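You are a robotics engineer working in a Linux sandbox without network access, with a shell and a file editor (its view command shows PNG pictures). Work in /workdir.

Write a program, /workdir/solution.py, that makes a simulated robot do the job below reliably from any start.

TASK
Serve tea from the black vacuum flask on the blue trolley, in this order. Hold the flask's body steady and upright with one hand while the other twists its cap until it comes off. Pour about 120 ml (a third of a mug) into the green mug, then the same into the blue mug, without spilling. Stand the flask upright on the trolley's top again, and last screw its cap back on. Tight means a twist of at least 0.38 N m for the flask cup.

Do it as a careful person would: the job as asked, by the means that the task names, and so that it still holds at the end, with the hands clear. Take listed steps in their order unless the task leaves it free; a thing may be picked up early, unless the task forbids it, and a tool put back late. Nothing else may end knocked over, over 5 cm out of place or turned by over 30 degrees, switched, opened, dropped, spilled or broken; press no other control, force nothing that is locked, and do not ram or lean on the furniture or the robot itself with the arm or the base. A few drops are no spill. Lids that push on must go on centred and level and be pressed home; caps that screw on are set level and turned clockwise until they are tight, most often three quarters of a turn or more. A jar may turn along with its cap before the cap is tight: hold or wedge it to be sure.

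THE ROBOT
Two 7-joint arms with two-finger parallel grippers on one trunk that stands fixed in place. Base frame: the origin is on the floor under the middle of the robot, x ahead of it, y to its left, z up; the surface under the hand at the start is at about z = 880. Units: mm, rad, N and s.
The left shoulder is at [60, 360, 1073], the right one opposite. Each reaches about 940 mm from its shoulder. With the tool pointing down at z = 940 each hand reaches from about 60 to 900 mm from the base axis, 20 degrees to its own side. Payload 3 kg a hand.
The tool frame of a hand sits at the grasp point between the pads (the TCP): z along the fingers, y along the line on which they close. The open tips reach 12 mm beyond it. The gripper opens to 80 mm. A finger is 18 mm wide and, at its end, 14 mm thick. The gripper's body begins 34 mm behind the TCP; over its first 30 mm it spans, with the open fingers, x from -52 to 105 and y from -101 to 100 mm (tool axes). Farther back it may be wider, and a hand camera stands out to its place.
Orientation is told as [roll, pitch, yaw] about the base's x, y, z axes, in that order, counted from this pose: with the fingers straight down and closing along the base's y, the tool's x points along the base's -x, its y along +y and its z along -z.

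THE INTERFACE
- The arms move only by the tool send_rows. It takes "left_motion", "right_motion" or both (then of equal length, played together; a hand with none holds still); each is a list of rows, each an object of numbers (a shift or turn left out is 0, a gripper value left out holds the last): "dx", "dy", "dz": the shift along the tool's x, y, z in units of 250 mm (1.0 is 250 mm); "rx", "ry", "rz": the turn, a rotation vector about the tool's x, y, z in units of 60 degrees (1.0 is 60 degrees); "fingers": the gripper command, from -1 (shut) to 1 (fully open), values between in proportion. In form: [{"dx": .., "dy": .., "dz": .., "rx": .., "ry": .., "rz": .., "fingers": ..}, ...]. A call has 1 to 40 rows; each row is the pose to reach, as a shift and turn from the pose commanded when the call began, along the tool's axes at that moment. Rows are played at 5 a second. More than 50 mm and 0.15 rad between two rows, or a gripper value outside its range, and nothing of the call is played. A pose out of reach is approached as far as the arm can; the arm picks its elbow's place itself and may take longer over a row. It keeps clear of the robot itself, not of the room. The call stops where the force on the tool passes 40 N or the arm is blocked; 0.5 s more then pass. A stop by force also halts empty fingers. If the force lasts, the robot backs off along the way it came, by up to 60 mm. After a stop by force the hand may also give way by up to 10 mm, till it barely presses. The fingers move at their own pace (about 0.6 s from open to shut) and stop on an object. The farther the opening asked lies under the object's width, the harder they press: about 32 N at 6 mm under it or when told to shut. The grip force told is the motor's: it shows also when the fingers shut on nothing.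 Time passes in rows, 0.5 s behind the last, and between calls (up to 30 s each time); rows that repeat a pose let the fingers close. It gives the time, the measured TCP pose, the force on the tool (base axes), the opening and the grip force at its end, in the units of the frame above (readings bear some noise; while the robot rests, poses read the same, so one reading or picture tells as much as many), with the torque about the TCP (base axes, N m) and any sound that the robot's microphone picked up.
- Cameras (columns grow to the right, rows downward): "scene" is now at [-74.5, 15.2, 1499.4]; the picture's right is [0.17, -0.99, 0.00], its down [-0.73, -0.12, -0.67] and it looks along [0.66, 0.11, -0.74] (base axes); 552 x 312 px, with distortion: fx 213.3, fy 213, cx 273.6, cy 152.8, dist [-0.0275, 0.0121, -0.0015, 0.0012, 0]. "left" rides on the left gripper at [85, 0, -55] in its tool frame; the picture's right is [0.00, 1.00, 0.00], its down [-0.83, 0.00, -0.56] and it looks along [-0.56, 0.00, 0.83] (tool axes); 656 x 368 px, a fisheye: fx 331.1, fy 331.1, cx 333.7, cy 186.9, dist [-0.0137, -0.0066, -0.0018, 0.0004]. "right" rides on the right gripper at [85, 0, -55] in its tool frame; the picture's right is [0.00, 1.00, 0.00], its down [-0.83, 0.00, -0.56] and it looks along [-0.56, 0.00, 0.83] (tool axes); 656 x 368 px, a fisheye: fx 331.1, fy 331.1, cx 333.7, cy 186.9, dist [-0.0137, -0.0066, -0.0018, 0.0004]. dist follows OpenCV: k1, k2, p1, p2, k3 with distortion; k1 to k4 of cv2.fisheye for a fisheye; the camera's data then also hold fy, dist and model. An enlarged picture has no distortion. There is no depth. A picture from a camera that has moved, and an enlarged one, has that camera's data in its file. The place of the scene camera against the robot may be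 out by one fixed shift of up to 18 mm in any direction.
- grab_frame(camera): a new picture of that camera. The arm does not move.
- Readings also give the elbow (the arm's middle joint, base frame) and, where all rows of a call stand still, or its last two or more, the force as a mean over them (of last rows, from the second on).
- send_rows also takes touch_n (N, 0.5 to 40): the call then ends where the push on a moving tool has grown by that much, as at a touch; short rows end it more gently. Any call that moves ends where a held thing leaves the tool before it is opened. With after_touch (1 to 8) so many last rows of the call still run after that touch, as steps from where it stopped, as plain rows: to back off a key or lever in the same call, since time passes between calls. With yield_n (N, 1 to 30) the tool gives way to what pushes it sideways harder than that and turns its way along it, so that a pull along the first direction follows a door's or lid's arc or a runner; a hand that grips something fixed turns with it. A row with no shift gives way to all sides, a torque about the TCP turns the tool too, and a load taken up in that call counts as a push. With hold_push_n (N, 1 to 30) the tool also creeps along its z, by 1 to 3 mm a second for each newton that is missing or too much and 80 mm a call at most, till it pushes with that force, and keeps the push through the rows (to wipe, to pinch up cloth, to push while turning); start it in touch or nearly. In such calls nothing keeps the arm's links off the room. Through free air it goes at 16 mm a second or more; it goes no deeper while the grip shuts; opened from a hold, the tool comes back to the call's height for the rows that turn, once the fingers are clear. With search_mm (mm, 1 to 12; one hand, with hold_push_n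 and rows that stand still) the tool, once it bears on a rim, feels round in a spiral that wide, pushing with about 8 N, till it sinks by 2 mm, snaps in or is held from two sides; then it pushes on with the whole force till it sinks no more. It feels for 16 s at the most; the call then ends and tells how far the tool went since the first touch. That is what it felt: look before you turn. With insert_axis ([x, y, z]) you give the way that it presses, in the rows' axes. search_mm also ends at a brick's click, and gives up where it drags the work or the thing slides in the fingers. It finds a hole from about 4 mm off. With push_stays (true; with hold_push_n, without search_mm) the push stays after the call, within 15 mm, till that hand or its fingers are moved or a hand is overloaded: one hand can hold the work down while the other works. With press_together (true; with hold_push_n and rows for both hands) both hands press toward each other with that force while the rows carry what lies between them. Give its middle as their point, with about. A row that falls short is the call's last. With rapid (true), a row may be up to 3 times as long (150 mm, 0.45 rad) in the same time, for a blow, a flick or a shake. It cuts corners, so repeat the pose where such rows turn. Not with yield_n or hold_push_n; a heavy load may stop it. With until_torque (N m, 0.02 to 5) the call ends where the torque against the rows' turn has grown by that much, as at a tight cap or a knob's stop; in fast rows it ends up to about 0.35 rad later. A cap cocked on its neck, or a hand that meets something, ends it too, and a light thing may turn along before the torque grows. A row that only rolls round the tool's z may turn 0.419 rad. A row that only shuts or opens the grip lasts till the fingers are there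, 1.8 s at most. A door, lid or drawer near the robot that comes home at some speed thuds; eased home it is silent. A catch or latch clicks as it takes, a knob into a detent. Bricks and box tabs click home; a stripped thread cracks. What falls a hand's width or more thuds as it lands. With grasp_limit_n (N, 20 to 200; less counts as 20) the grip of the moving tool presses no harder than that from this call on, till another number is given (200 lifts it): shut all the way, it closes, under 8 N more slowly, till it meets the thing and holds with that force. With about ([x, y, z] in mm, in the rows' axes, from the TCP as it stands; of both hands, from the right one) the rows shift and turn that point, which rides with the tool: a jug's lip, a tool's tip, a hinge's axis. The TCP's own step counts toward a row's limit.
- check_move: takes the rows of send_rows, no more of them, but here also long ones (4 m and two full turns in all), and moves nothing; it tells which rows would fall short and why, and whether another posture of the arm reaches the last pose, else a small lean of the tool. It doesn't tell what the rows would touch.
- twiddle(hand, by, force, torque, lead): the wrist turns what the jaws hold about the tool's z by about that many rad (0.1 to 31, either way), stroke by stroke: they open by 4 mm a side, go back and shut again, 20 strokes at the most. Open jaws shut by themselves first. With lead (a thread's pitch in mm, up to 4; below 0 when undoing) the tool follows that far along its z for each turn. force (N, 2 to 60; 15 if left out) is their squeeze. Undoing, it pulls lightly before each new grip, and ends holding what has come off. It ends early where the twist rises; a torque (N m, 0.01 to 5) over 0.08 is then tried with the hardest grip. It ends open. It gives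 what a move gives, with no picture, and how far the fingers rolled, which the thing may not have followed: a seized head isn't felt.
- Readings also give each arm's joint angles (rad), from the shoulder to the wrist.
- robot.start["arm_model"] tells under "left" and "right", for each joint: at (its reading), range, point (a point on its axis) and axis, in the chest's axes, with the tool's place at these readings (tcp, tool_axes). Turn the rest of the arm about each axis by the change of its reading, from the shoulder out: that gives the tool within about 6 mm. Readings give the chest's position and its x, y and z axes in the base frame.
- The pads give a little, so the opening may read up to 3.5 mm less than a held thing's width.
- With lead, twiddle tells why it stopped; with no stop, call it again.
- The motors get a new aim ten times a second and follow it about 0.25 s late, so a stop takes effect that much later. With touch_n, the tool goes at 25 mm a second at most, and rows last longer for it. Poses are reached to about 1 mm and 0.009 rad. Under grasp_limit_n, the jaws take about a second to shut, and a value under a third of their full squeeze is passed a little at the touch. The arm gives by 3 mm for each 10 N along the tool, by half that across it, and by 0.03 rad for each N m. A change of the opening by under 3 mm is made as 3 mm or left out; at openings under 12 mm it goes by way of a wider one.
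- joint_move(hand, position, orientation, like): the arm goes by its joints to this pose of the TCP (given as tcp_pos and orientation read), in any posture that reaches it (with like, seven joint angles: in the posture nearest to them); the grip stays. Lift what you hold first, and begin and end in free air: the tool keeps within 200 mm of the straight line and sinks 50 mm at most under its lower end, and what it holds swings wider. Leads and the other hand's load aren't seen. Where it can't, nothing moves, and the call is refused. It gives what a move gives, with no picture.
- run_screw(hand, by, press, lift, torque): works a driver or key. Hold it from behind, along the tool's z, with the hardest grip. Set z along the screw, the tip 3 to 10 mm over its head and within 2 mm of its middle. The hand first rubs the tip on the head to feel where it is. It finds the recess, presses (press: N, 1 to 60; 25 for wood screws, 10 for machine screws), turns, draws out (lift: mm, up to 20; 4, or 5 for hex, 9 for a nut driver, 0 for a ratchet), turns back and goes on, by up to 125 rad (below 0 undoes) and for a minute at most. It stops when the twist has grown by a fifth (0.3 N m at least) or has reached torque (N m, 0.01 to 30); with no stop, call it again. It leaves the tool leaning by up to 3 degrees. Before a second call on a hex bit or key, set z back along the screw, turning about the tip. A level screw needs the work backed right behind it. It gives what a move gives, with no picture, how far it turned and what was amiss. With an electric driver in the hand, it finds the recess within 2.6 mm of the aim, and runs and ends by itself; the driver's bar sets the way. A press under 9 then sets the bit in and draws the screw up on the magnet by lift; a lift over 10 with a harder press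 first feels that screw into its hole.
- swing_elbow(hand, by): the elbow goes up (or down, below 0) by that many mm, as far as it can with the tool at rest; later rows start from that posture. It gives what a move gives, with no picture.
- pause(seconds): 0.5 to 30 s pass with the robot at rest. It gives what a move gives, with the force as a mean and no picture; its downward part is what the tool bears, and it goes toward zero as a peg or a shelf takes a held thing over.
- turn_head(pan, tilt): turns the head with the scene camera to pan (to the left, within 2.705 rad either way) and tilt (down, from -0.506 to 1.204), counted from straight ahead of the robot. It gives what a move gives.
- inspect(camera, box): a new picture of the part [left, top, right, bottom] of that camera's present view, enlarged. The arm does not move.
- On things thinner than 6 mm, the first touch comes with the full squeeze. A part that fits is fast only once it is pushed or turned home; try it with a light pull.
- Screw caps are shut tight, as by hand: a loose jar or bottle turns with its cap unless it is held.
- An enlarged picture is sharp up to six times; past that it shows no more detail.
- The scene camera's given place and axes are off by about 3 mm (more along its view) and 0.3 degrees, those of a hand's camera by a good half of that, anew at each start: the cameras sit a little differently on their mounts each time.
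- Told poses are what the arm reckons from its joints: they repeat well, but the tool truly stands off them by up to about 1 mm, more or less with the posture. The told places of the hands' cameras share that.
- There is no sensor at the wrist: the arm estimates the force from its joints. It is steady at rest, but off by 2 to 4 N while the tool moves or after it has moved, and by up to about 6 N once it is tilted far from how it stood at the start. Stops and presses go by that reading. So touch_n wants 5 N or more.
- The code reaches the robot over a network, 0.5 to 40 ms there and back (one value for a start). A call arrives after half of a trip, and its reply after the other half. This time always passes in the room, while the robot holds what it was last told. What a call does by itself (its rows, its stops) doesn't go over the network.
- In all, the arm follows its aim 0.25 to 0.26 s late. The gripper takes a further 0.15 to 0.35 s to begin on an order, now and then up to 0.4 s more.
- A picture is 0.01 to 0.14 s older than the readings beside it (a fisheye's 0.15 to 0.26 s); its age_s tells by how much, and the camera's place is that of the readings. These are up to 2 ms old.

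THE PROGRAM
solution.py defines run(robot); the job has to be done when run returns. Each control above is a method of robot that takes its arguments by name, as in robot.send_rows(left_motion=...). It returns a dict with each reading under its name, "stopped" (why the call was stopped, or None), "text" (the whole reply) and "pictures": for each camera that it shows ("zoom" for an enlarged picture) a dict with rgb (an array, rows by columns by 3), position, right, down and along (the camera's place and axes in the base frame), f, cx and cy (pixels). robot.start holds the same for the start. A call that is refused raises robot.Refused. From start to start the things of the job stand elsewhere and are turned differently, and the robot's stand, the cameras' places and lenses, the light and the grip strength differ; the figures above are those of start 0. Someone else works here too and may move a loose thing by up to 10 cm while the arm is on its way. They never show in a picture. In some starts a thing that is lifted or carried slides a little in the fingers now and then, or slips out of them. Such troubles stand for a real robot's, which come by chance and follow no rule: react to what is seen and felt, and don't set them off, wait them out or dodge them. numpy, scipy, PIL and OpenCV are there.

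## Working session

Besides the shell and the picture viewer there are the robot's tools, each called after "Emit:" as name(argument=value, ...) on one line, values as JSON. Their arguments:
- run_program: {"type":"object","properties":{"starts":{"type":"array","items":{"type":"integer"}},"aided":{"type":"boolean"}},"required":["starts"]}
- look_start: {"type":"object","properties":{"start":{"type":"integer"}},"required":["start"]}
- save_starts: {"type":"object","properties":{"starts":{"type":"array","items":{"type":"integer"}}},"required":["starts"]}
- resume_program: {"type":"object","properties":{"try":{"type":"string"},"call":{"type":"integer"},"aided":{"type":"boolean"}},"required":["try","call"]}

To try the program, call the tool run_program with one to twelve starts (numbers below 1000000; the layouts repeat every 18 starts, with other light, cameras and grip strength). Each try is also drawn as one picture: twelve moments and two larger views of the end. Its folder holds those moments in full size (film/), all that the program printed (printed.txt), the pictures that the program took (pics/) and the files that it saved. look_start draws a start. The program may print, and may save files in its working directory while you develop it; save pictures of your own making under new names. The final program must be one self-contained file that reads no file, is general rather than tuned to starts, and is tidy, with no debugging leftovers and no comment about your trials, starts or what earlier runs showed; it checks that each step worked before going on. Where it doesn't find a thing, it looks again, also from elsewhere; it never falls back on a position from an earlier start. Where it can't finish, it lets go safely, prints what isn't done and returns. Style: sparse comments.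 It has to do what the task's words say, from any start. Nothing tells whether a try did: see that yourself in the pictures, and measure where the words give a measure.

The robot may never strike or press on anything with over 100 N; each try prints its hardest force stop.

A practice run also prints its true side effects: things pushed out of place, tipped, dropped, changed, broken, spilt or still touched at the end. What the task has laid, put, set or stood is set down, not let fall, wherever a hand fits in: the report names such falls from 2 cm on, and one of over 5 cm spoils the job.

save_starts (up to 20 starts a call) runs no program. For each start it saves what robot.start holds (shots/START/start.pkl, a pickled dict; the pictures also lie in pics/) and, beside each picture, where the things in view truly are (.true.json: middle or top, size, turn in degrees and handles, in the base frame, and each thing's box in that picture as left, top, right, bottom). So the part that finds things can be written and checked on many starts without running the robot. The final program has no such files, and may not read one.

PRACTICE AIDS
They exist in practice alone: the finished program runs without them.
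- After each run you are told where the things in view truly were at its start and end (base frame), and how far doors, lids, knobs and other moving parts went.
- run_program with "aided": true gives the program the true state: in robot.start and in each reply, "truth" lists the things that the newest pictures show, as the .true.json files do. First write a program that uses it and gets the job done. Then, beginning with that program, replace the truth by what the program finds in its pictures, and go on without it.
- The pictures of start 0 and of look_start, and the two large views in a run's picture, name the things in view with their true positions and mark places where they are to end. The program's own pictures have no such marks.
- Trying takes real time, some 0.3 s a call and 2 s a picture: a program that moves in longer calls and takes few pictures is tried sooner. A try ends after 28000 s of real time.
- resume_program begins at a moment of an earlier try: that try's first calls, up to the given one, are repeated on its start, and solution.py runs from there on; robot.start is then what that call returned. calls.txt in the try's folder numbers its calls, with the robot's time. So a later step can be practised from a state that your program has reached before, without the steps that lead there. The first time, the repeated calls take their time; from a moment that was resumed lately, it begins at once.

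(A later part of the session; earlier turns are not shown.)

```bash
cd /workdir; wc -l dev/src/*.py; cat dev/src/a_geo.py dev/src/b_vis.py
```

```text
  109 dev/src/a_geo.py
  248 dev/src/b_vis.py
  269 dev/src/c_plan.py
  568 dev/src/d_job.py
   80 dev/src/z_spy.py
 1274 total
"""Serves tea from the vacuum flask: the right hand holds and pours, the left works the cap and watches the mugs."""
import cv2
import numpy as np
from scipy.ndimage import gaussian_filter1d, map_coordinates, maximum_filter
from scipy.optimize import least_squares
from scipy.spatial.transform import Rotation

# Sizes in mm; heights count from a thing's foot.
MAT_HALF, ROUGH_TOP = np.array([284.0, 224.0]), 880.0
FLASK_R, FLASK_H, SHOULDER_H, NECK_R, MOUTH_R = 37.5, 238.0, 185.0, 26.0, 23.7
CAPPED_H, CAP_H, CAP_R = 250.0, 63.0, 36.0
MUG_R, MUG_H, HANDLE_R, HANDLE_H = 43.0, 80.0, 75.0, 74.0
RIM_R, RIM_H, BORE_R, BORE_DEPTH = 41.25, 79.2, 38.7, 73.2
GRIP_H, GRIP_DEPTH, CAP_DEPTH, CLEARANCE = 120.0, 5.5, 26.0, 17.0
PORTION, ML_PER_MM = 120.0, np.pi * BORE_R ** 2 / 1000
FIRST_TILT, LAST_TILT = 50.0, 104.0
COLOURS = ("green", "blue")

UP = np.array([0.0, 0.0, 1.0])
HOME_AXES = np.diag([-1.0, 1.0, -1.0])
CAMERA = np.array([85.0, 0.0, -55.0])
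SIDE_POSTURE = np.array([0.15, 0.17, 0.08, 2.49, 1.77, 1.45, -2.67])
WRIST_CLOCKWISE, WRIST_MIDDLE, WRIST_ANTICLOCKWISE = -2.8, -1.2, 1.3


# Geometry. A pose is a position and a matrix whose columns are the axes.

def unit(v):
    return v / np.linalg.norm(v, axis=-1, keepdims=True)


def apart(a, b):
    return float(np.linalg.norm(a - b))


def heading(angle):
    return np.array([np.cos(angle), np.sin(angle), 0.0])


def bearing_of(v):
    return float(np.arctan2(v[1], v[0]))


def wrapped(angle):
    return (angle + np.pi) % (2 * np.pi) - np.pi


def spin(axis, angle):
    x, y, z = axis
    k = np.array([[0, -z, y], [z, 0, -x], [-y, x, 0]])
    return np.eye(3) + np.sin(angle) * k + (1 - np.cos(angle)) * (k @ k)


def rotvec(R):
    return Rotation.from_matrix(R).as_rotvec()


def side_axes(azimuth):
    z = heading(azimuth)
    return np.c_[-UP, np.cross(z, -UP), z]


def down_axes(azimuth):
    x = heading(azimuth)
    return np.c_[x, np.cross(-UP, x), -UP]


def placed(points, pose):
    return points @ pose[1].T + pose[0]


def raised(pose, height):
    return pose[0] + height * UP, pose[1]


def upright(xy, z, azimuth):
    return np.r_[xy, z], spin(UP, azimuth)


def lattice(*values):
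    return np.stack(np.meshgrid(*values, indexing="ij"), -1).reshape(-1, len(values)).astype(float)


def around(span, step):
    return np.arange(-span, span + step / 2, step)


def circle(centre, radius, angles):
    radius, angles = np.broadcast_arrays(radius, angles)
    return centre + np.stack([radius * np.cos(angles), radius * np.sin(angles), 0 * angles], -1)


def full_turn(n):
    return np.arange(n) * 2 * np.pi / n


def rings(radii_heights, n):
    return np.vstack([circle(h * UP, r, full_turn(n)) for r, h in radii_heights])


def close(a, b, mm, rad):
    return apart(a[0], b[0]) <= mm and np.linalg.norm(rotvec(b[1] @ a[1].T)) <= rad


def steps(a, b, mm, rad):
    turn = rotvec(b[1] @ a[1].T)
    n = max(1, int(np.ceil(max(apart(a[0], b[0]) / mm, np.linalg.norm(turn) / rad))))
    return [(a[0] + s * (b[0] - a[0]), Rotation.from_rotvec(s * turn).as_matrix() @ a[1])
            for s in np.arange(1, n + 1) / n]


# Pictures

def project(pic, points):
    d = points - pic["position"]
    x, y, z = d @ pic["right"], d @ pic["down"], d @ pic["along"]
    if pic.get("model") == "fisheye":
        r = np.hypot(x, y) + 1e-9
        angle = np.arctan2(r, z)
        s = angle * np.polyval([*pic["dist"][::-1], 1], angle * angle) / r
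        u, v = x * s, y * s
    else:
        u, v = x / np.maximum(z, 1e-3), y / np.maximum(z, 1e-3)
        if pic.get("model") == "radial":
            k1, k2, p1, p2, k3 = pic["dist"]
            r2 = u * u + v * v
            g = np.polyval([k3, k2, k1, 1], r2)
            u, v = u * g + 2 * p1 * u * v + p2 * (r2 + 2 * u * u), v * g + p1 * (r2 + 2 * v * v) + 2 * p2 * u * v
    return np.stack([pic["cx"] + pic["f"] * u, pic["cy"] + pic.get("fy", pic["f"]) * v], -1)


def at_height(eye, points, z):
    return eye + (points - eye) * (z - eye[2]) / (points[..., 2:] - eye[2])


def inside(pic, px):
    return ((px > 2) & (px < np.array(pic["rgb"].shape[1::-1]) - 3)).all(-1)


def box_round(pic, point, half):
    middle, r = project(pic, point), half * pic["f"] / apart(point, pic["position"])
    size = pic["rgb"].shape[1::-1]
    return [int(v) for v in np.clip([middle - r, middle + r], 0, size).ravel()]


def sample(image, px):
    planes = image.reshape(*image.shape[:2], -1)
    where = px.reshape(-1, 2).T[::-1]
    values = [map_coordinates(planes[..., k], where, order=1, mode="nearest") for k in range(planes.shape[2])]
    return np.stack(values, -1).reshape(*px.shape[:-1], *image.shape[2:])


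def log_colours(pic, blur=0.8):
    return np.log(cv2.GaussianBlur(pic["rgb"].astype(np.float32), (0, 0), blur) + 8)


def level_view(pic, centre, half, step):
    """The picture as a map of a level square: its points, their log colours and which of them are in view."""
    side = around(half, step)
    points = (centre + lattice(side, side, [0])).reshape(len(side), len(side), 3)
    px = project(pic, points)
    return points, sample(log_colours(pic), px), inside(pic, px)


def edge_field(pic, blur=0.9):
    """Colour gradients (rows, columns, x|y, colour) with smooth shading taken out."""
    image = np.sqrt(pic["rgb"].astype(np.float32) + 10)
    image = cv2.GaussianBlur(image, (0, 0), blur) - 0.8 * cv2.GaussianBlur(image, (0, 0), 4 * blur)
    return np.stack(np.gradient(image, axis=(0, 1))[::-1], 2)


def edge_strength(pic, field, curves, soft):
    """How clearly, from 0 to 1, an edge of the picture runs along each of the curves (..., points, 3)."""
    px = project(pic, curves)
    along = unit(np.gradient(px, axis=-2) + 1e-9)
    g = sample(field, px)
    across = np.linalg.norm(g[..., 0, :] * along[..., 1:] - g[..., 1, :] * along[..., :1], axis=-1)
    lengthwise = np.linalg.norm(g[..., 0, :] * along[..., :1] + g[..., 1, :] * along[..., 1:], axis=-1)
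    clear = np.maximum(0, across - lengthwise)
    return (clear / (clear + soft) * inside(pic, px)).mean(-1)


def flanks(eye, points, axes, radius, lengths):
    """The two outline edges of cylinders as seen from the eye: (cylinder, side, length, 3)."""
    w = points - eye
    w = w - (w * axes).sum(-1, keepdims=True) * axes
    s = np.minimum(radius / np.linalg.norm(w, axis=-1, keepdims=True), 0.99)
    back, out = -radius * s * unit(w), radius * np.sqrt(1 - s * s) * np.cross(axes, unit(w))
    ends = np.stack([points + back + out, points + back - out], -2)
    return ends[..., None, :] + lengths[:, None] * np.broadcast_to(axes, points.shape)[..., None, None, :]


def far_arcs(eye, centres, radius, spread):
    """Arcs of level circles on the side away from the eye, or with a negative radius on the near side."""
    away = np.arctan2(centres[:, 1] - eye[1], centres[:, 0] - eye[0])
    return circle(centres[:, None], radius, away[:, None] + np.linspace(-spread, spread, 15))


def mount_shift(pic, tool, opening):
    """How far a hand camera sits from its nominal place, from the edges of the pads in its picture."""
    s = np.linspace(0.12, 0.88, 10)[:, None]
    corner = np.array([11.25, opening / 2 + 7.8, -6.05])
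    one = np.stack([corner + s * [0, 0, 16.7], corner + s[::-1] * [-18, 0, 0]])
    edges = np.concatenate([one, one[:, ::-1] * [1, -1, 1]])
    grey = np.sqrt(cv2.GaussianBlur(pic["rgb"].astype(np.float32).mean(2), (0, 0), 1.0) + 5)
    slope = np.dstack(np.gradient(grey)[::-1])
    best = np.zeros(3)
    for span, step in ((7, 0.5), (0.6, 0.1)):
        shifts = best + lattice(*[around(span, step)] * 3)
        px = project(pic, placed(edges - shifts[:, None, None], tool))
        along, g = unit(px[..., -1, :] - px[..., 0, :]), sample(slope, px).mean(-2)
        clear = np.sqrt(np.maximum(g[..., 1] * along[..., 0] - g[..., 0] * along[..., 1], 0))
        k = clear.sum(1).argmax()
        best = shifts[k]
    return best if clear[k].min() > 0.5 else None


def trolley_in(pic, near, half):
    """Middle and turn of the trolley's top, from the blue rim round its mat."""
    points, colours, seen = level_view(pic, near, half, 3.0)
    blue = (np.clip(2 * (colours[..., 2] - colours[..., :2].max(-1)), 0, 1) * seen).astype(np.float32)
    side = around(384, 3.0)
    cells = lattice(side, side).reshape(len(side), len(side), 2)
    best = 0.3, None
    for turn in np.radians(around(30, 2)):
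        out = (np.abs(cells @ spin(UP, turn)[:2, :2]) - MAT_HALF).max(-1)
        rim, mat = np.abs(out - 5) < 5, np.abs(out + 7) < 5
        fit = cv2.filter2D(blue, -1, (rim / rim.sum() - mat / mat.sum()).astype(np.float32), borderType=0)
        if fit.max() > best[0]:
            best = fit.max(), (points.reshape(-1, 3)[fit.argmax(), :2], turn)
    return best[1]


def fit_rim(pic, centre):
    """Middle of a mug's rim, from the edge between its white inside and its dark lip; and the share of it seen."""
    grey = cv2.GaussianBlur(pic["rgb"].astype(np.float32).mean(2), (0, 0), 0.9)
    angles, eye = full_turn(90), pic["position"]
    for span in (7.0, 2.5):
        spokes = circle(centre, RIM_R + around(span, 0.1), angles[:, None])
        px = project(pic, spokes)
        fall = -np.gradient(sample(grey, px), axis=1) * inside(pic, px)
        strong = fall.max(1) > max(0.1, 0.2 * np.percentile(fall.max(1), 75))
        if strong.sum() < 20:
            return centre, 0.0
        edge = spokes[np.arange(len(angles)), fall.argmax(1)][strong]
        fit = least_squares(lambda c: np.linalg.norm(at_height(eye, edge, c[2]) - c, axis=1) - RIM_R,
                            centre, loss="cauchy", f_scale=span / 8)
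        centre = fit.x
    return centre, float((np.abs(fit.fun) < 1.0).sum() / len(angles))


def mugs_in(pic, near, half):
    """The middles of the mugs' rims by colour, at the height of near and within half of it."""
    points, colours, seen = level_view(pic, near, half + 50, 2.0)
    light = colours.min(-1)

    def shifted(radius, angle):
        return np.roll(light, np.round(-radius / 2 * heading(angle)[:2]).astype(int), (0, 1))
    drops = [shifted(36, a) - np.minimum(shifted(43, a), shifted(46, a)) for a in full_turn(24)]
    score = np.clip(drops, -0.2, 0.6).mean(0) * seen
    peaks = (score == maximum_filter(score, 25)) & (score > 0.25)
    found = {}
    for guess in points[peaks][np.argsort(-score[peaks])[:6]]:
        centre, share = fit_rim(pic, guess)
        px = project(pic, circle(centre, np.arange(45, 75, 2.0), full_turn(90)[:, None]))
        r, g, b = np.moveaxis(sample(log_colours(pic), px), -1, 0)
        tints = {"green": ((g - r > 0.3) & (g - b > 0.25)).mean(), "blue": ((g - r > 0.3) & (b - g > 0.3)).mean()}
        colour = max(tints, key=tints.get)
        if share > 0.5 and abs(centre[2] - near[2]) < 35 and tints[colour] > 0.005:
            found.setdefault(colour, at_height(pic["position"], centre, near[2]))
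    return found


def dark_and_grey(pic, points):
    colours = sample(log_colours(pic, 1.5), project(pic, points))
    return ((colours.max(-1) < np.log(150)) & (np.ptp(colours, axis=-1) < 0.3)).mean(-1)


def flask_from_above(pic, feet):
    """Which of the feet the capped flask stands on, by its outline; or None."""
    field, eye = edge_field(pic), pic["position"]
    for _ in range(2):
        feet = feet[dark_and_grey(pic, feet[:, None] + np.linspace(20, 235, 12)[:, None] * UP) > 0.9]
        if not len(feet):
            return None
        sides = edge_strength(pic, field, flanks(eye, feet, UP, FLASK_R - 0.5, np.linspace(15, 235, 20)), 0.1)
        crown = edge_strength(pic, field, far_arcs(eye, feet + (CAPPED_H - 4) * UP, CAP_R - 3, 1.2), 0.1)
        score = (sides.sum(1) + sides.min(1) + 2 * crown) / 5
        best = feet[score.argmax()]
        feet = best + lattice(around(6, 1), around(6, 1), [0])
    return best if score.max() > 0.55 else None


def flask_ahead(pic, guess, span):
    """Foot of the capped flask as a hand beside it sees it, from its edges and the black seam under the cap."""
    field, grey, eye = edge_field(pic), log_colours(pic).mean(-1), pic["position"]
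    for step in (max(0.5, span / 70), 0.25):
        feet = guess + lattice(around(span, step), around(span, step), [0])
        feet = feet[np.linalg.norm((feet - eye)[:, :2], axis=1) > FLASK_R + 50]
        below, seam, above = (sample(grey, project(pic, far_arcs(eye, feet + h * UP, -FLASK_R, 0.9)))
                              for h in (SHOULDER_H - 8, SHOULDER_H - 2, SHOULDER_H + 4))
        dark = np.clip(np.minimum(below, above) - seam, 0, 0.6).mean(1) / 0.6
        feet, dark = feet[dark > 0.4], dark[dark > 0.4]
        if not len(feet):
            return None
        sides = edge_strength(pic, field, flanks(eye, feet, UP, FLASK_R, np.linspace(55, 175, 30)), 0.3)
        score = dark * np.sqrt(sides.prod(1))
        guess, span = feet[score.argmax()], 4.0
    return guess if score.max() > 0.3 else None


def flask_in_hand(pic, tool):
    """Where the flask's axis passes the pads and its direction, in the tool frame; and how clear its edges are."""
    lengths = np.linspace(-78, -18, 40)
    depths, leans = lattice(np.arange(-4, 24, 0.25), np.arange(-0.32, 0.2, 0.006)).T
    points, axes = depths[:, None] * UP, unit(leans[:, None] * UP - [1, 0, 0])
    eye = (pic["position"] - tool[0]) @ tool[1]
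    edges = flanks(eye, points, axes, FLASK_R, lengths)
    sides = edge_strength(pic, edge_field(pic), placed(edges, tool), 0.15)
    # Each edge fixes a plane through the camera that touches the flask.
    normals = []
    for side, k in enumerate(sides.argmax(0)):
        n = unit(np.cross(*(edges[k, side, [0, -1]] - eye)))
        normals.append(n * np.sign(n @ (points[k] - eye)))
    axis = unit(np.cross(*normals))
    point = np.linalg.solve([*normals, [1, 0, 0]], [FLASK_R + n @ eye for n in normals] + [0])
    return point, -np.sign(axis[0]) * axis, float(sides.max(0).min())


def mouth_shift(pic, flask, shifts):
    """By which of the shifts, in the flask's own axes, its bright mouth ring lies off its expected place."""
    grey = log_colours(pic, 1.2).mean(-1)
    inner, ring, outer = (sample(grey, project(pic, placed(circle((shifts + FLASK_H * UP)[:, None], r, full_turn(40)),
                                                             flask))) for r in (MOUTH_R - 3.2, MOUTH_R, MOUTH_R + 3.2))
    score = np.clip(ring - np.maximum(inner, outer), -0.1, 0.7).mean(1)
    return shifts[score.argmax()] if score.max() > 0.25 else None


def cap_hangs_low(pic, tool):
    """Whether the far edge of the cap's top shows between the fingers."""
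    arcs = circle(np.arange(-4, 16, 0.5)[:, None, None] * UP, CAP_R - 3, np.pi + np.linspace(-0.8, 0.8, 30))
    return edge_strength(pic, edge_field(pic), placed(arcs, tool), 0.15).max() > 0.5


def tea_in(pic, rim):
    """Millilitres in a mug, from the height at which the tea meets its far wall."""
    angles = bearing_of(rim - pic["position"]) + np.linspace(-0.85, 0.85, 45)
    depths = np.arange(86, 8, -0.25)
    wall = circle(rim, BORE_R, angles) - depths[:, None, None] * UP
    red, _, blue = np.median(sample(log_colours(pic, 1.0), project(pic, wall)), axis=1).T
    tint = red - blue - np.percentile(red - blue, 15)
    brown = np.cumsum(np.clip(tint - 0.25, -0.1, 0.1))
    if brown.max() < 0.5:
        return 0.0
    first = max(0, int(brown.argmax()) - 8)
    line = depths[first + gaussian_filter1d(blue, 2, order=1)[first:first + 40].argmax()]
    return max(1.0, float(BORE_DEPTH - line) * ML_PER_MM)
```

```bash
cd /workdir; cat dev/src/c_plan.py
```

```text
# Models and plans

HAND_SKIN = np.vstack([
    lattice([-10, 10], [-54, 54], [12]), lattice([-10, 10], [-68, 68], [-24]),
    lattice([-32, 32], [-75, -38, 0, 38, 75], [-34, -66, -100]), lattice([-24, 24], [-101, 101], [-34, -66, -100]),
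    lattice([-52], [-30, 30], [-40, -90]), lattice([65, 105], [-26, 26], [-34, -80]),
    rings([(48, -120), (52, -160), (55, -200), (55, -240), (55, -280)], 8)])
HAND_BALLS = np.array([[0, -65, -65, 50], [0, 0, -70, 55], [0, 65, -65, 50], [82, 0, -58, 38], [0, -45, -8, 28],
                       [0, 45, -8, 28], [0, 0, 8, 48], [0, 0, -140, 55], [0, 0, -220, 65]], float)
FLASK_SKIN = rings([(FLASK_R, h) for h in np.linspace(0, SHOULDER_H, 7)]
                   + [(NECK_R, h) for h in np.linspace(205, FLASK_H, 3)], 16)


class Arm:
    def __init__(self, start, hand):
        model, chest = start["arm_model"][hand], np.array(start["chest position"])
        self.zero = np.array(model["at"])
        self.low, self.high = np.array(model["range"]).T
        self.low[3] = 0.45  # The elbow is at full stretch here, well before its stop.
        self.points, self.axes = np.array(model["point"]) + chest, unit(np.array(model["axis"]))
        self.tcp = np.array(model["tcp"]) + chest
        self.tool = Rotation.from_matrix(np.array(model["tool_axes"]).T).as_matrix()

    def forward(self, q):
        R, t = np.eye(3), np.zeros(3)
        points, axes = np.empty((7, 3)), np.empty((7, 3))
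        for i in range(7):
            points[i], axes[i] = R @ self.points[i] + t, R @ self.axes[i]
            R = R @ spin(self.axes[i], q[i] - self.zero[i])
            t = points[i] - R @ self.points[i]
        return (R @ self.tcp + t, R @ self.tool), points, axes

    def solve(self, pose, q, rounds):
        mid, half = (self.low + self.high) / 2, (self.high - self.low) / 2
        for n in range(rounds):
            (p, R), points, axes = self.forward(q)
            error = np.r_[(pose[0] - p) / 300, rotvec(pose[1] @ R.T)]
            if np.linalg.norm(error) < 2e-3 and n > 1:
                return q
            J = np.vstack([np.cross(axes, p - points).T / 300, axes.T])
            inverse = J.T @ np.linalg.inv(J @ J.T + 1e-3 * np.eye(6))
            relief = -0.15 * ((q - mid) / half) ** 5 * (n < rounds // 3)
            dq = inverse @ error + relief - inverse @ (J @ relief)
            q = np.clip(q + dq * min(1, 0.4 / (np.abs(dq).max() + 1e-9)), self.low, self.high)
        return None

    def trace(self, q, poses):
        """Joint angles along the poses, or None where the arm cannot follow them."""
        path = []
        for pose in poses:
            q = self.solve(pose, q, 14 if path else 40)
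            if q is None:
                return None
            path.append(q)

    def margin(self, path):
        return -1.0 if path is None else float(np.minimum(path - self.low, self.high - path).min())

    def balls(self, q):
        tool, joints, _ = self.forward(q)
        forearm = np.linspace(joints[3], joints[5], 6)
        return np.vstack([np.c_[placed(HAND_BALLS[:, :3], tool), HAND_BALLS[:, 3]], np.c_[forearm, np.full(6, 75)]])


def ball_gap(a, b):
    return float((np.linalg.norm(a[:, None, :3] - b[:, :3], axis=2) - a[:, None, 3] - b[:, 3]).min())


class Trolley:
    def __init__(self, centre, turn):
        self.centre, self.turn, self.top, self.mugs = centre, turn, ROUGH_TOP, {}

    def point(self, xy, height=0.0):
        return np.r_[xy, self.top + height]

    def overhang(self, xy):
        return (np.abs((xy - self.centre) @ spin(UP, self.turn)[:2, :2]) - MAT_HALF).max(-1)

    def places(self, near, step, inset):
        """Places on the top, nearest first."""
        places = near + lattice(around(800, step), around(800, step))
        places = places[self.overhang(places) < -inset]
        return places[np.argsort(np.linalg.norm(places - near, axis=1))]

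    def posts(self):
        """The mugs as cylinders, whichever way their handles are turned."""
        return [(xy, r, self.top + h) for xy in self.mugs.values() for r, h in ((MUG_R, MUG_H), (HANDLE_R, HANDLE_H))]

    def gap(self, points):
        return min(np.maximum(np.linalg.norm(points[:, :2] - xy, axis=1) - r, points[:, 2] - z).min()
                   for xy, r, z in self.posts())

    def rise(self, points, over):
        """How far the points have to go up to pass that far over the top and the mugs."""
        floor = np.full(len(points), self.top)
        for xy, r, z in self.posts():
            near = np.linalg.norm(points[:, :2] - xy, axis=1) < r + 12
            floor[near] = np.maximum(floor[near], z)
        return float((floor + over - points[:, 2]).max())


class Hold:
    """How the flask sits in the right hand: gripped at a height, its axis at a depth in the pads and leaning in them."""

    def __init__(self, height=GRIP_H, depth=GRIP_DEPTH, lean=0.0):
        self.height, self.depth, self.lean = height, depth, lean
        self.axes = spin([0, 1, 0], lean) @ side_axes(0).T
        self.foot = depth * UP - height * self.axes[:, 2]

    def slid(self, mm):
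        return Hold(self.height + mm, self.depth, self.lean)

    def flask(self, tool):
        return placed(self.foot, tool), tool[1] @ self.axes

    def tool(self, flask):
        R = flask[1] @ self.axes.T
        return flask[0] - R @ self.foot, R

    def skin(self, flask):
        return np.vstack([placed(FLASK_SKIN, flask), placed(HAND_SKIN, self.tool(flask))])

    def balls(self, arm, q):
        middles = placed(np.linspace(25, 215, 4)[:, None] * UP, self.flask(arm.forward(q)[0]))
        return np.vstack([arm.balls(q), np.c_[middles, np.full(4, 45)]])


class Pour:
    """Flask poses that bring the lip over a mug as the flask tilts (degrees) toward a bearing."""

    def __init__(self, trolley, hold, mug, bearing, hand_side):
        self.bearing, self.hand_side = bearing, hand_side
        self.lip = trolley.point(mug, MUG_H + 18) - 8 * heading(bearing)
        self.tilts = np.linspace(FIRST_TILT, LAST_TILT, 10)
        self.lifts = np.array([max(0.0, trolley.rise(hold.skin(self.lowest(t)), 13)) for t in self.tilts])
        foot = self.at(FIRST_TILT)[0]
        self.early = np.linspace(0, FIRST_TILT, 6)
        self.feet = np.array([foot + UP * trolley.rise(hold.skin((foot, self.axes(t))), CLEARANCE)
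                              for t in self.early[:-1]] + [foot])

    def axes(self, tilt):
        return spin(np.cross(UP, heading(self.bearing)), np.radians(tilt)) @ spin(UP, self.bearing + self.hand_side)

    def lowest(self, tilt):
        R = self.axes(tilt)
        return self.lip - R @ (FLASK_H * UP + NECK_R * heading(-self.hand_side)), R

    def at(self, tilt):
        if tilt < FIRST_TILT:
            return np.array([np.interp(tilt, self.early, c) for c in self.feet.T]), self.axes(tilt)
        return raised(self.lowest(tilt), np.interp(tilt, self.tilts, self.lifts))

    def between(self, a, b, step):
        return [self.at(t) for t in np.linspace(a, b, 1 + max(1, int(np.ceil(abs(b - a) / step))))[1:]]


def carry_path(trolley, hold, a, b):
    """Flask poses from a to b, as low as the mugs allow, and the greatest lift among them."""
    way = [a] + steps(a, b, 12, 0.05)
    need = np.array([max(0.0, trolley.rise(hold.skin(f), CLEARANCE)) for f in way])
    index = np.arange(len(way))
    lifts = [(need - 8.0 * np.maximum(0, np.abs(index - k) - 1)).max() for k in index]
    marks = [a] + [raised(f, h) for f, h in zip(way, lifts)] + [b]
    poses = [f for m, n in zip(marks, marks[1:]) if not close(m, n, 0.3, 0.005) for f in steps(m, n, 16, 0.06)]
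    return poses or [b], max(lifts)


def backed(tool, mm):
    return tool[0] - mm * tool[1][:, 2], tool[1]


def hand_gap(trolley, tool, standoff):
    return trolley.gap(np.vstack([placed(HAND_SKIN, backed(tool, d)) for d in np.linspace(0, standoff, 8)]))


def plan_grasp(arm, trolley, xy):
    """The side from which to take the flask, and from how far off; or None."""
    options = []
    for azimuth, standoff in lattice(np.radians(np.arange(30, 156, 5)), [210, 140, 75]):
        tool = Hold().tool(upright(xy, trolley.top, azimuth))
        gap = hand_gap(trolley, tool, standoff)
        if gap > -15:
            margin = arm.margin(arm.trace(SIDE_POSTURE, [backed(tool, d) for d in np.linspace(standoff, 0, 4)]))
            score = min(gap, 25) / 12 + 3 * min(margin, 0.45) + standoff / 200 - 0.4 * abs(azimuth - np.pi / 2)
            options += [(score, azimuth, standoff)] * (margin > 0.05)
    return max(options)[1:] if options else None


def cap_pose(trolley, xy):
    return trolley.point(xy, CAPPED_H - CAP_DEPTH), down_axes(np.radians(30))


def mouth_view(trolley, xy):
    p, R = cap_pose(trolley, xy)
    return p + 110 * UP - 46 * R[:, 0], R


def cap_in_reach(arm, q, trolley, xy):
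    seat = cap_pose(trolley, xy)
    return arm.margin(arm.trace(q, [mouth_view(trolley, xy), raised(seat, 80), seat])) > 0.3


def plan_stand(arm, q, trolley, hold, here, near, suits):
    """An upright flask pose on the top, as near to a place as the mugs and the arm allow; or None."""
    places = trolley.places(near, 20, 55)
    options = lattice(np.arange(len(places)), np.radians(np.arange(50, 141, 10)))
    index, azimuths = options[:, 0].astype(int), options[:, 1]
    costs = (np.linalg.norm(places - near, axis=1)[index] / 100 + 0.4 * np.abs(azimuths - np.pi / 2)
             + 0.3 * np.abs(azimuths - bearing_of(here[1][:, 0])))
    unsuited = set()
    for k in np.argsort(costs):
        spot = upright(places[index[k]], trolley.top, azimuths[k])
        tool = Hold().tool(spot)
        if index[k] in unsuited or trolley.gap(placed(FLASK_SKIN, spot)) < 25 or hand_gap(trolley, tool, 90) < 15:
            continue
        if not suits(spot[0][:2]):
            unsuited.add(index[k])
        elif arm.margin(arm.trace(q, steps(hold.tool(here), tool, 60, 0.25) + [backed(tool, 90)])) > 0.08:
            return spot
    return None


def plan_pour(arm, q, trolley, hold, here, mug):
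    """The lowest pour that the arm can follow with ease, and its joint angles from upright to the last tilt; or None."""
    options = []
    for bearing, hand_side in np.radians(lattice(np.arange(-20, 181, 10), np.arange(-60, 76, 15))):
        if 40 < np.degrees(bearing + hand_side) < 165:
            pour = Pour(trolley, hold, mug, bearing, hand_side)
            cost = (pour.lifts[4:8].mean() / 25 + (pour.feet[:, 2].max() - trolley.top) / 150
                    + max(0.0, trolley.overhang(pour.feet[0, :2]) + 30) / 100 + 0.15 * abs(abs(hand_side) - 0.7))
            options.append((cost, pour))
    lowest, best = np.inf, None
    for cost, pour in sorted(options, key=lambda option: option[0]):
        if cost > lowest:
            break
        way, lift = carry_path(trolley, hold, here, pour.at(0))
        tilting = pour.between(0, LAST_TILT, 8)
        path = arm.trace(q, [hold.tool(f) for f in way[::-4][::-1] + tilting])
        if path is not None:
            cost += (lift / 200 + 6 * max(0.0, 0.4 - arm.margin(path[-len(tilting):]))
                     + 3 * max(0.0, 0.2 - arm.margin(path)))
            if cost < lowest:
                lowest, best = cost, (pour, path[-len(tilting) - 1:])
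    return best


def view_pose(target, bearing, distance, slope=np.radians(58), off_axis=np.radians(21)):
    """Tool pose whose camera sees the target beside what the fingers hold."""
    h = heading(bearing)
    R = spin(np.cross(UP, h), slope + off_axis - np.pi / 2) @ down_axes(bearing + np.pi)
    return target - distance * (h * np.cos(slope) - UP * np.sin(slope)) - R @ CAMERA, R


def plan_view(arm, q, here, target, distances, obstacles, dislike):
    """The bearing and pose from which the left camera best sees a target, clear of the obstacles; or None."""
    highest, best = -np.inf, None
    for bearing, distance in lattice(np.radians(np.arange(-150, 51, 10)), distances):
        pose = view_pose(target, bearing, distance)
        score = -dislike(bearing, placed(CAMERA, pose)) - distance / 400
        path = arm.trace(q, steps(here, pose, 70, 0.3)) if score + 4 > highest else None
        if path is not None:
            gap = ball_gap(np.vstack([arm.balls(j) for j in path]), obstacles)
            score += min(gap, 60) / 25 + 4 * min(arm.margin(path), 0.4)
            if gap > 5 and score > highest:
                highest, best = score, (bearing, pose)
    return best
```

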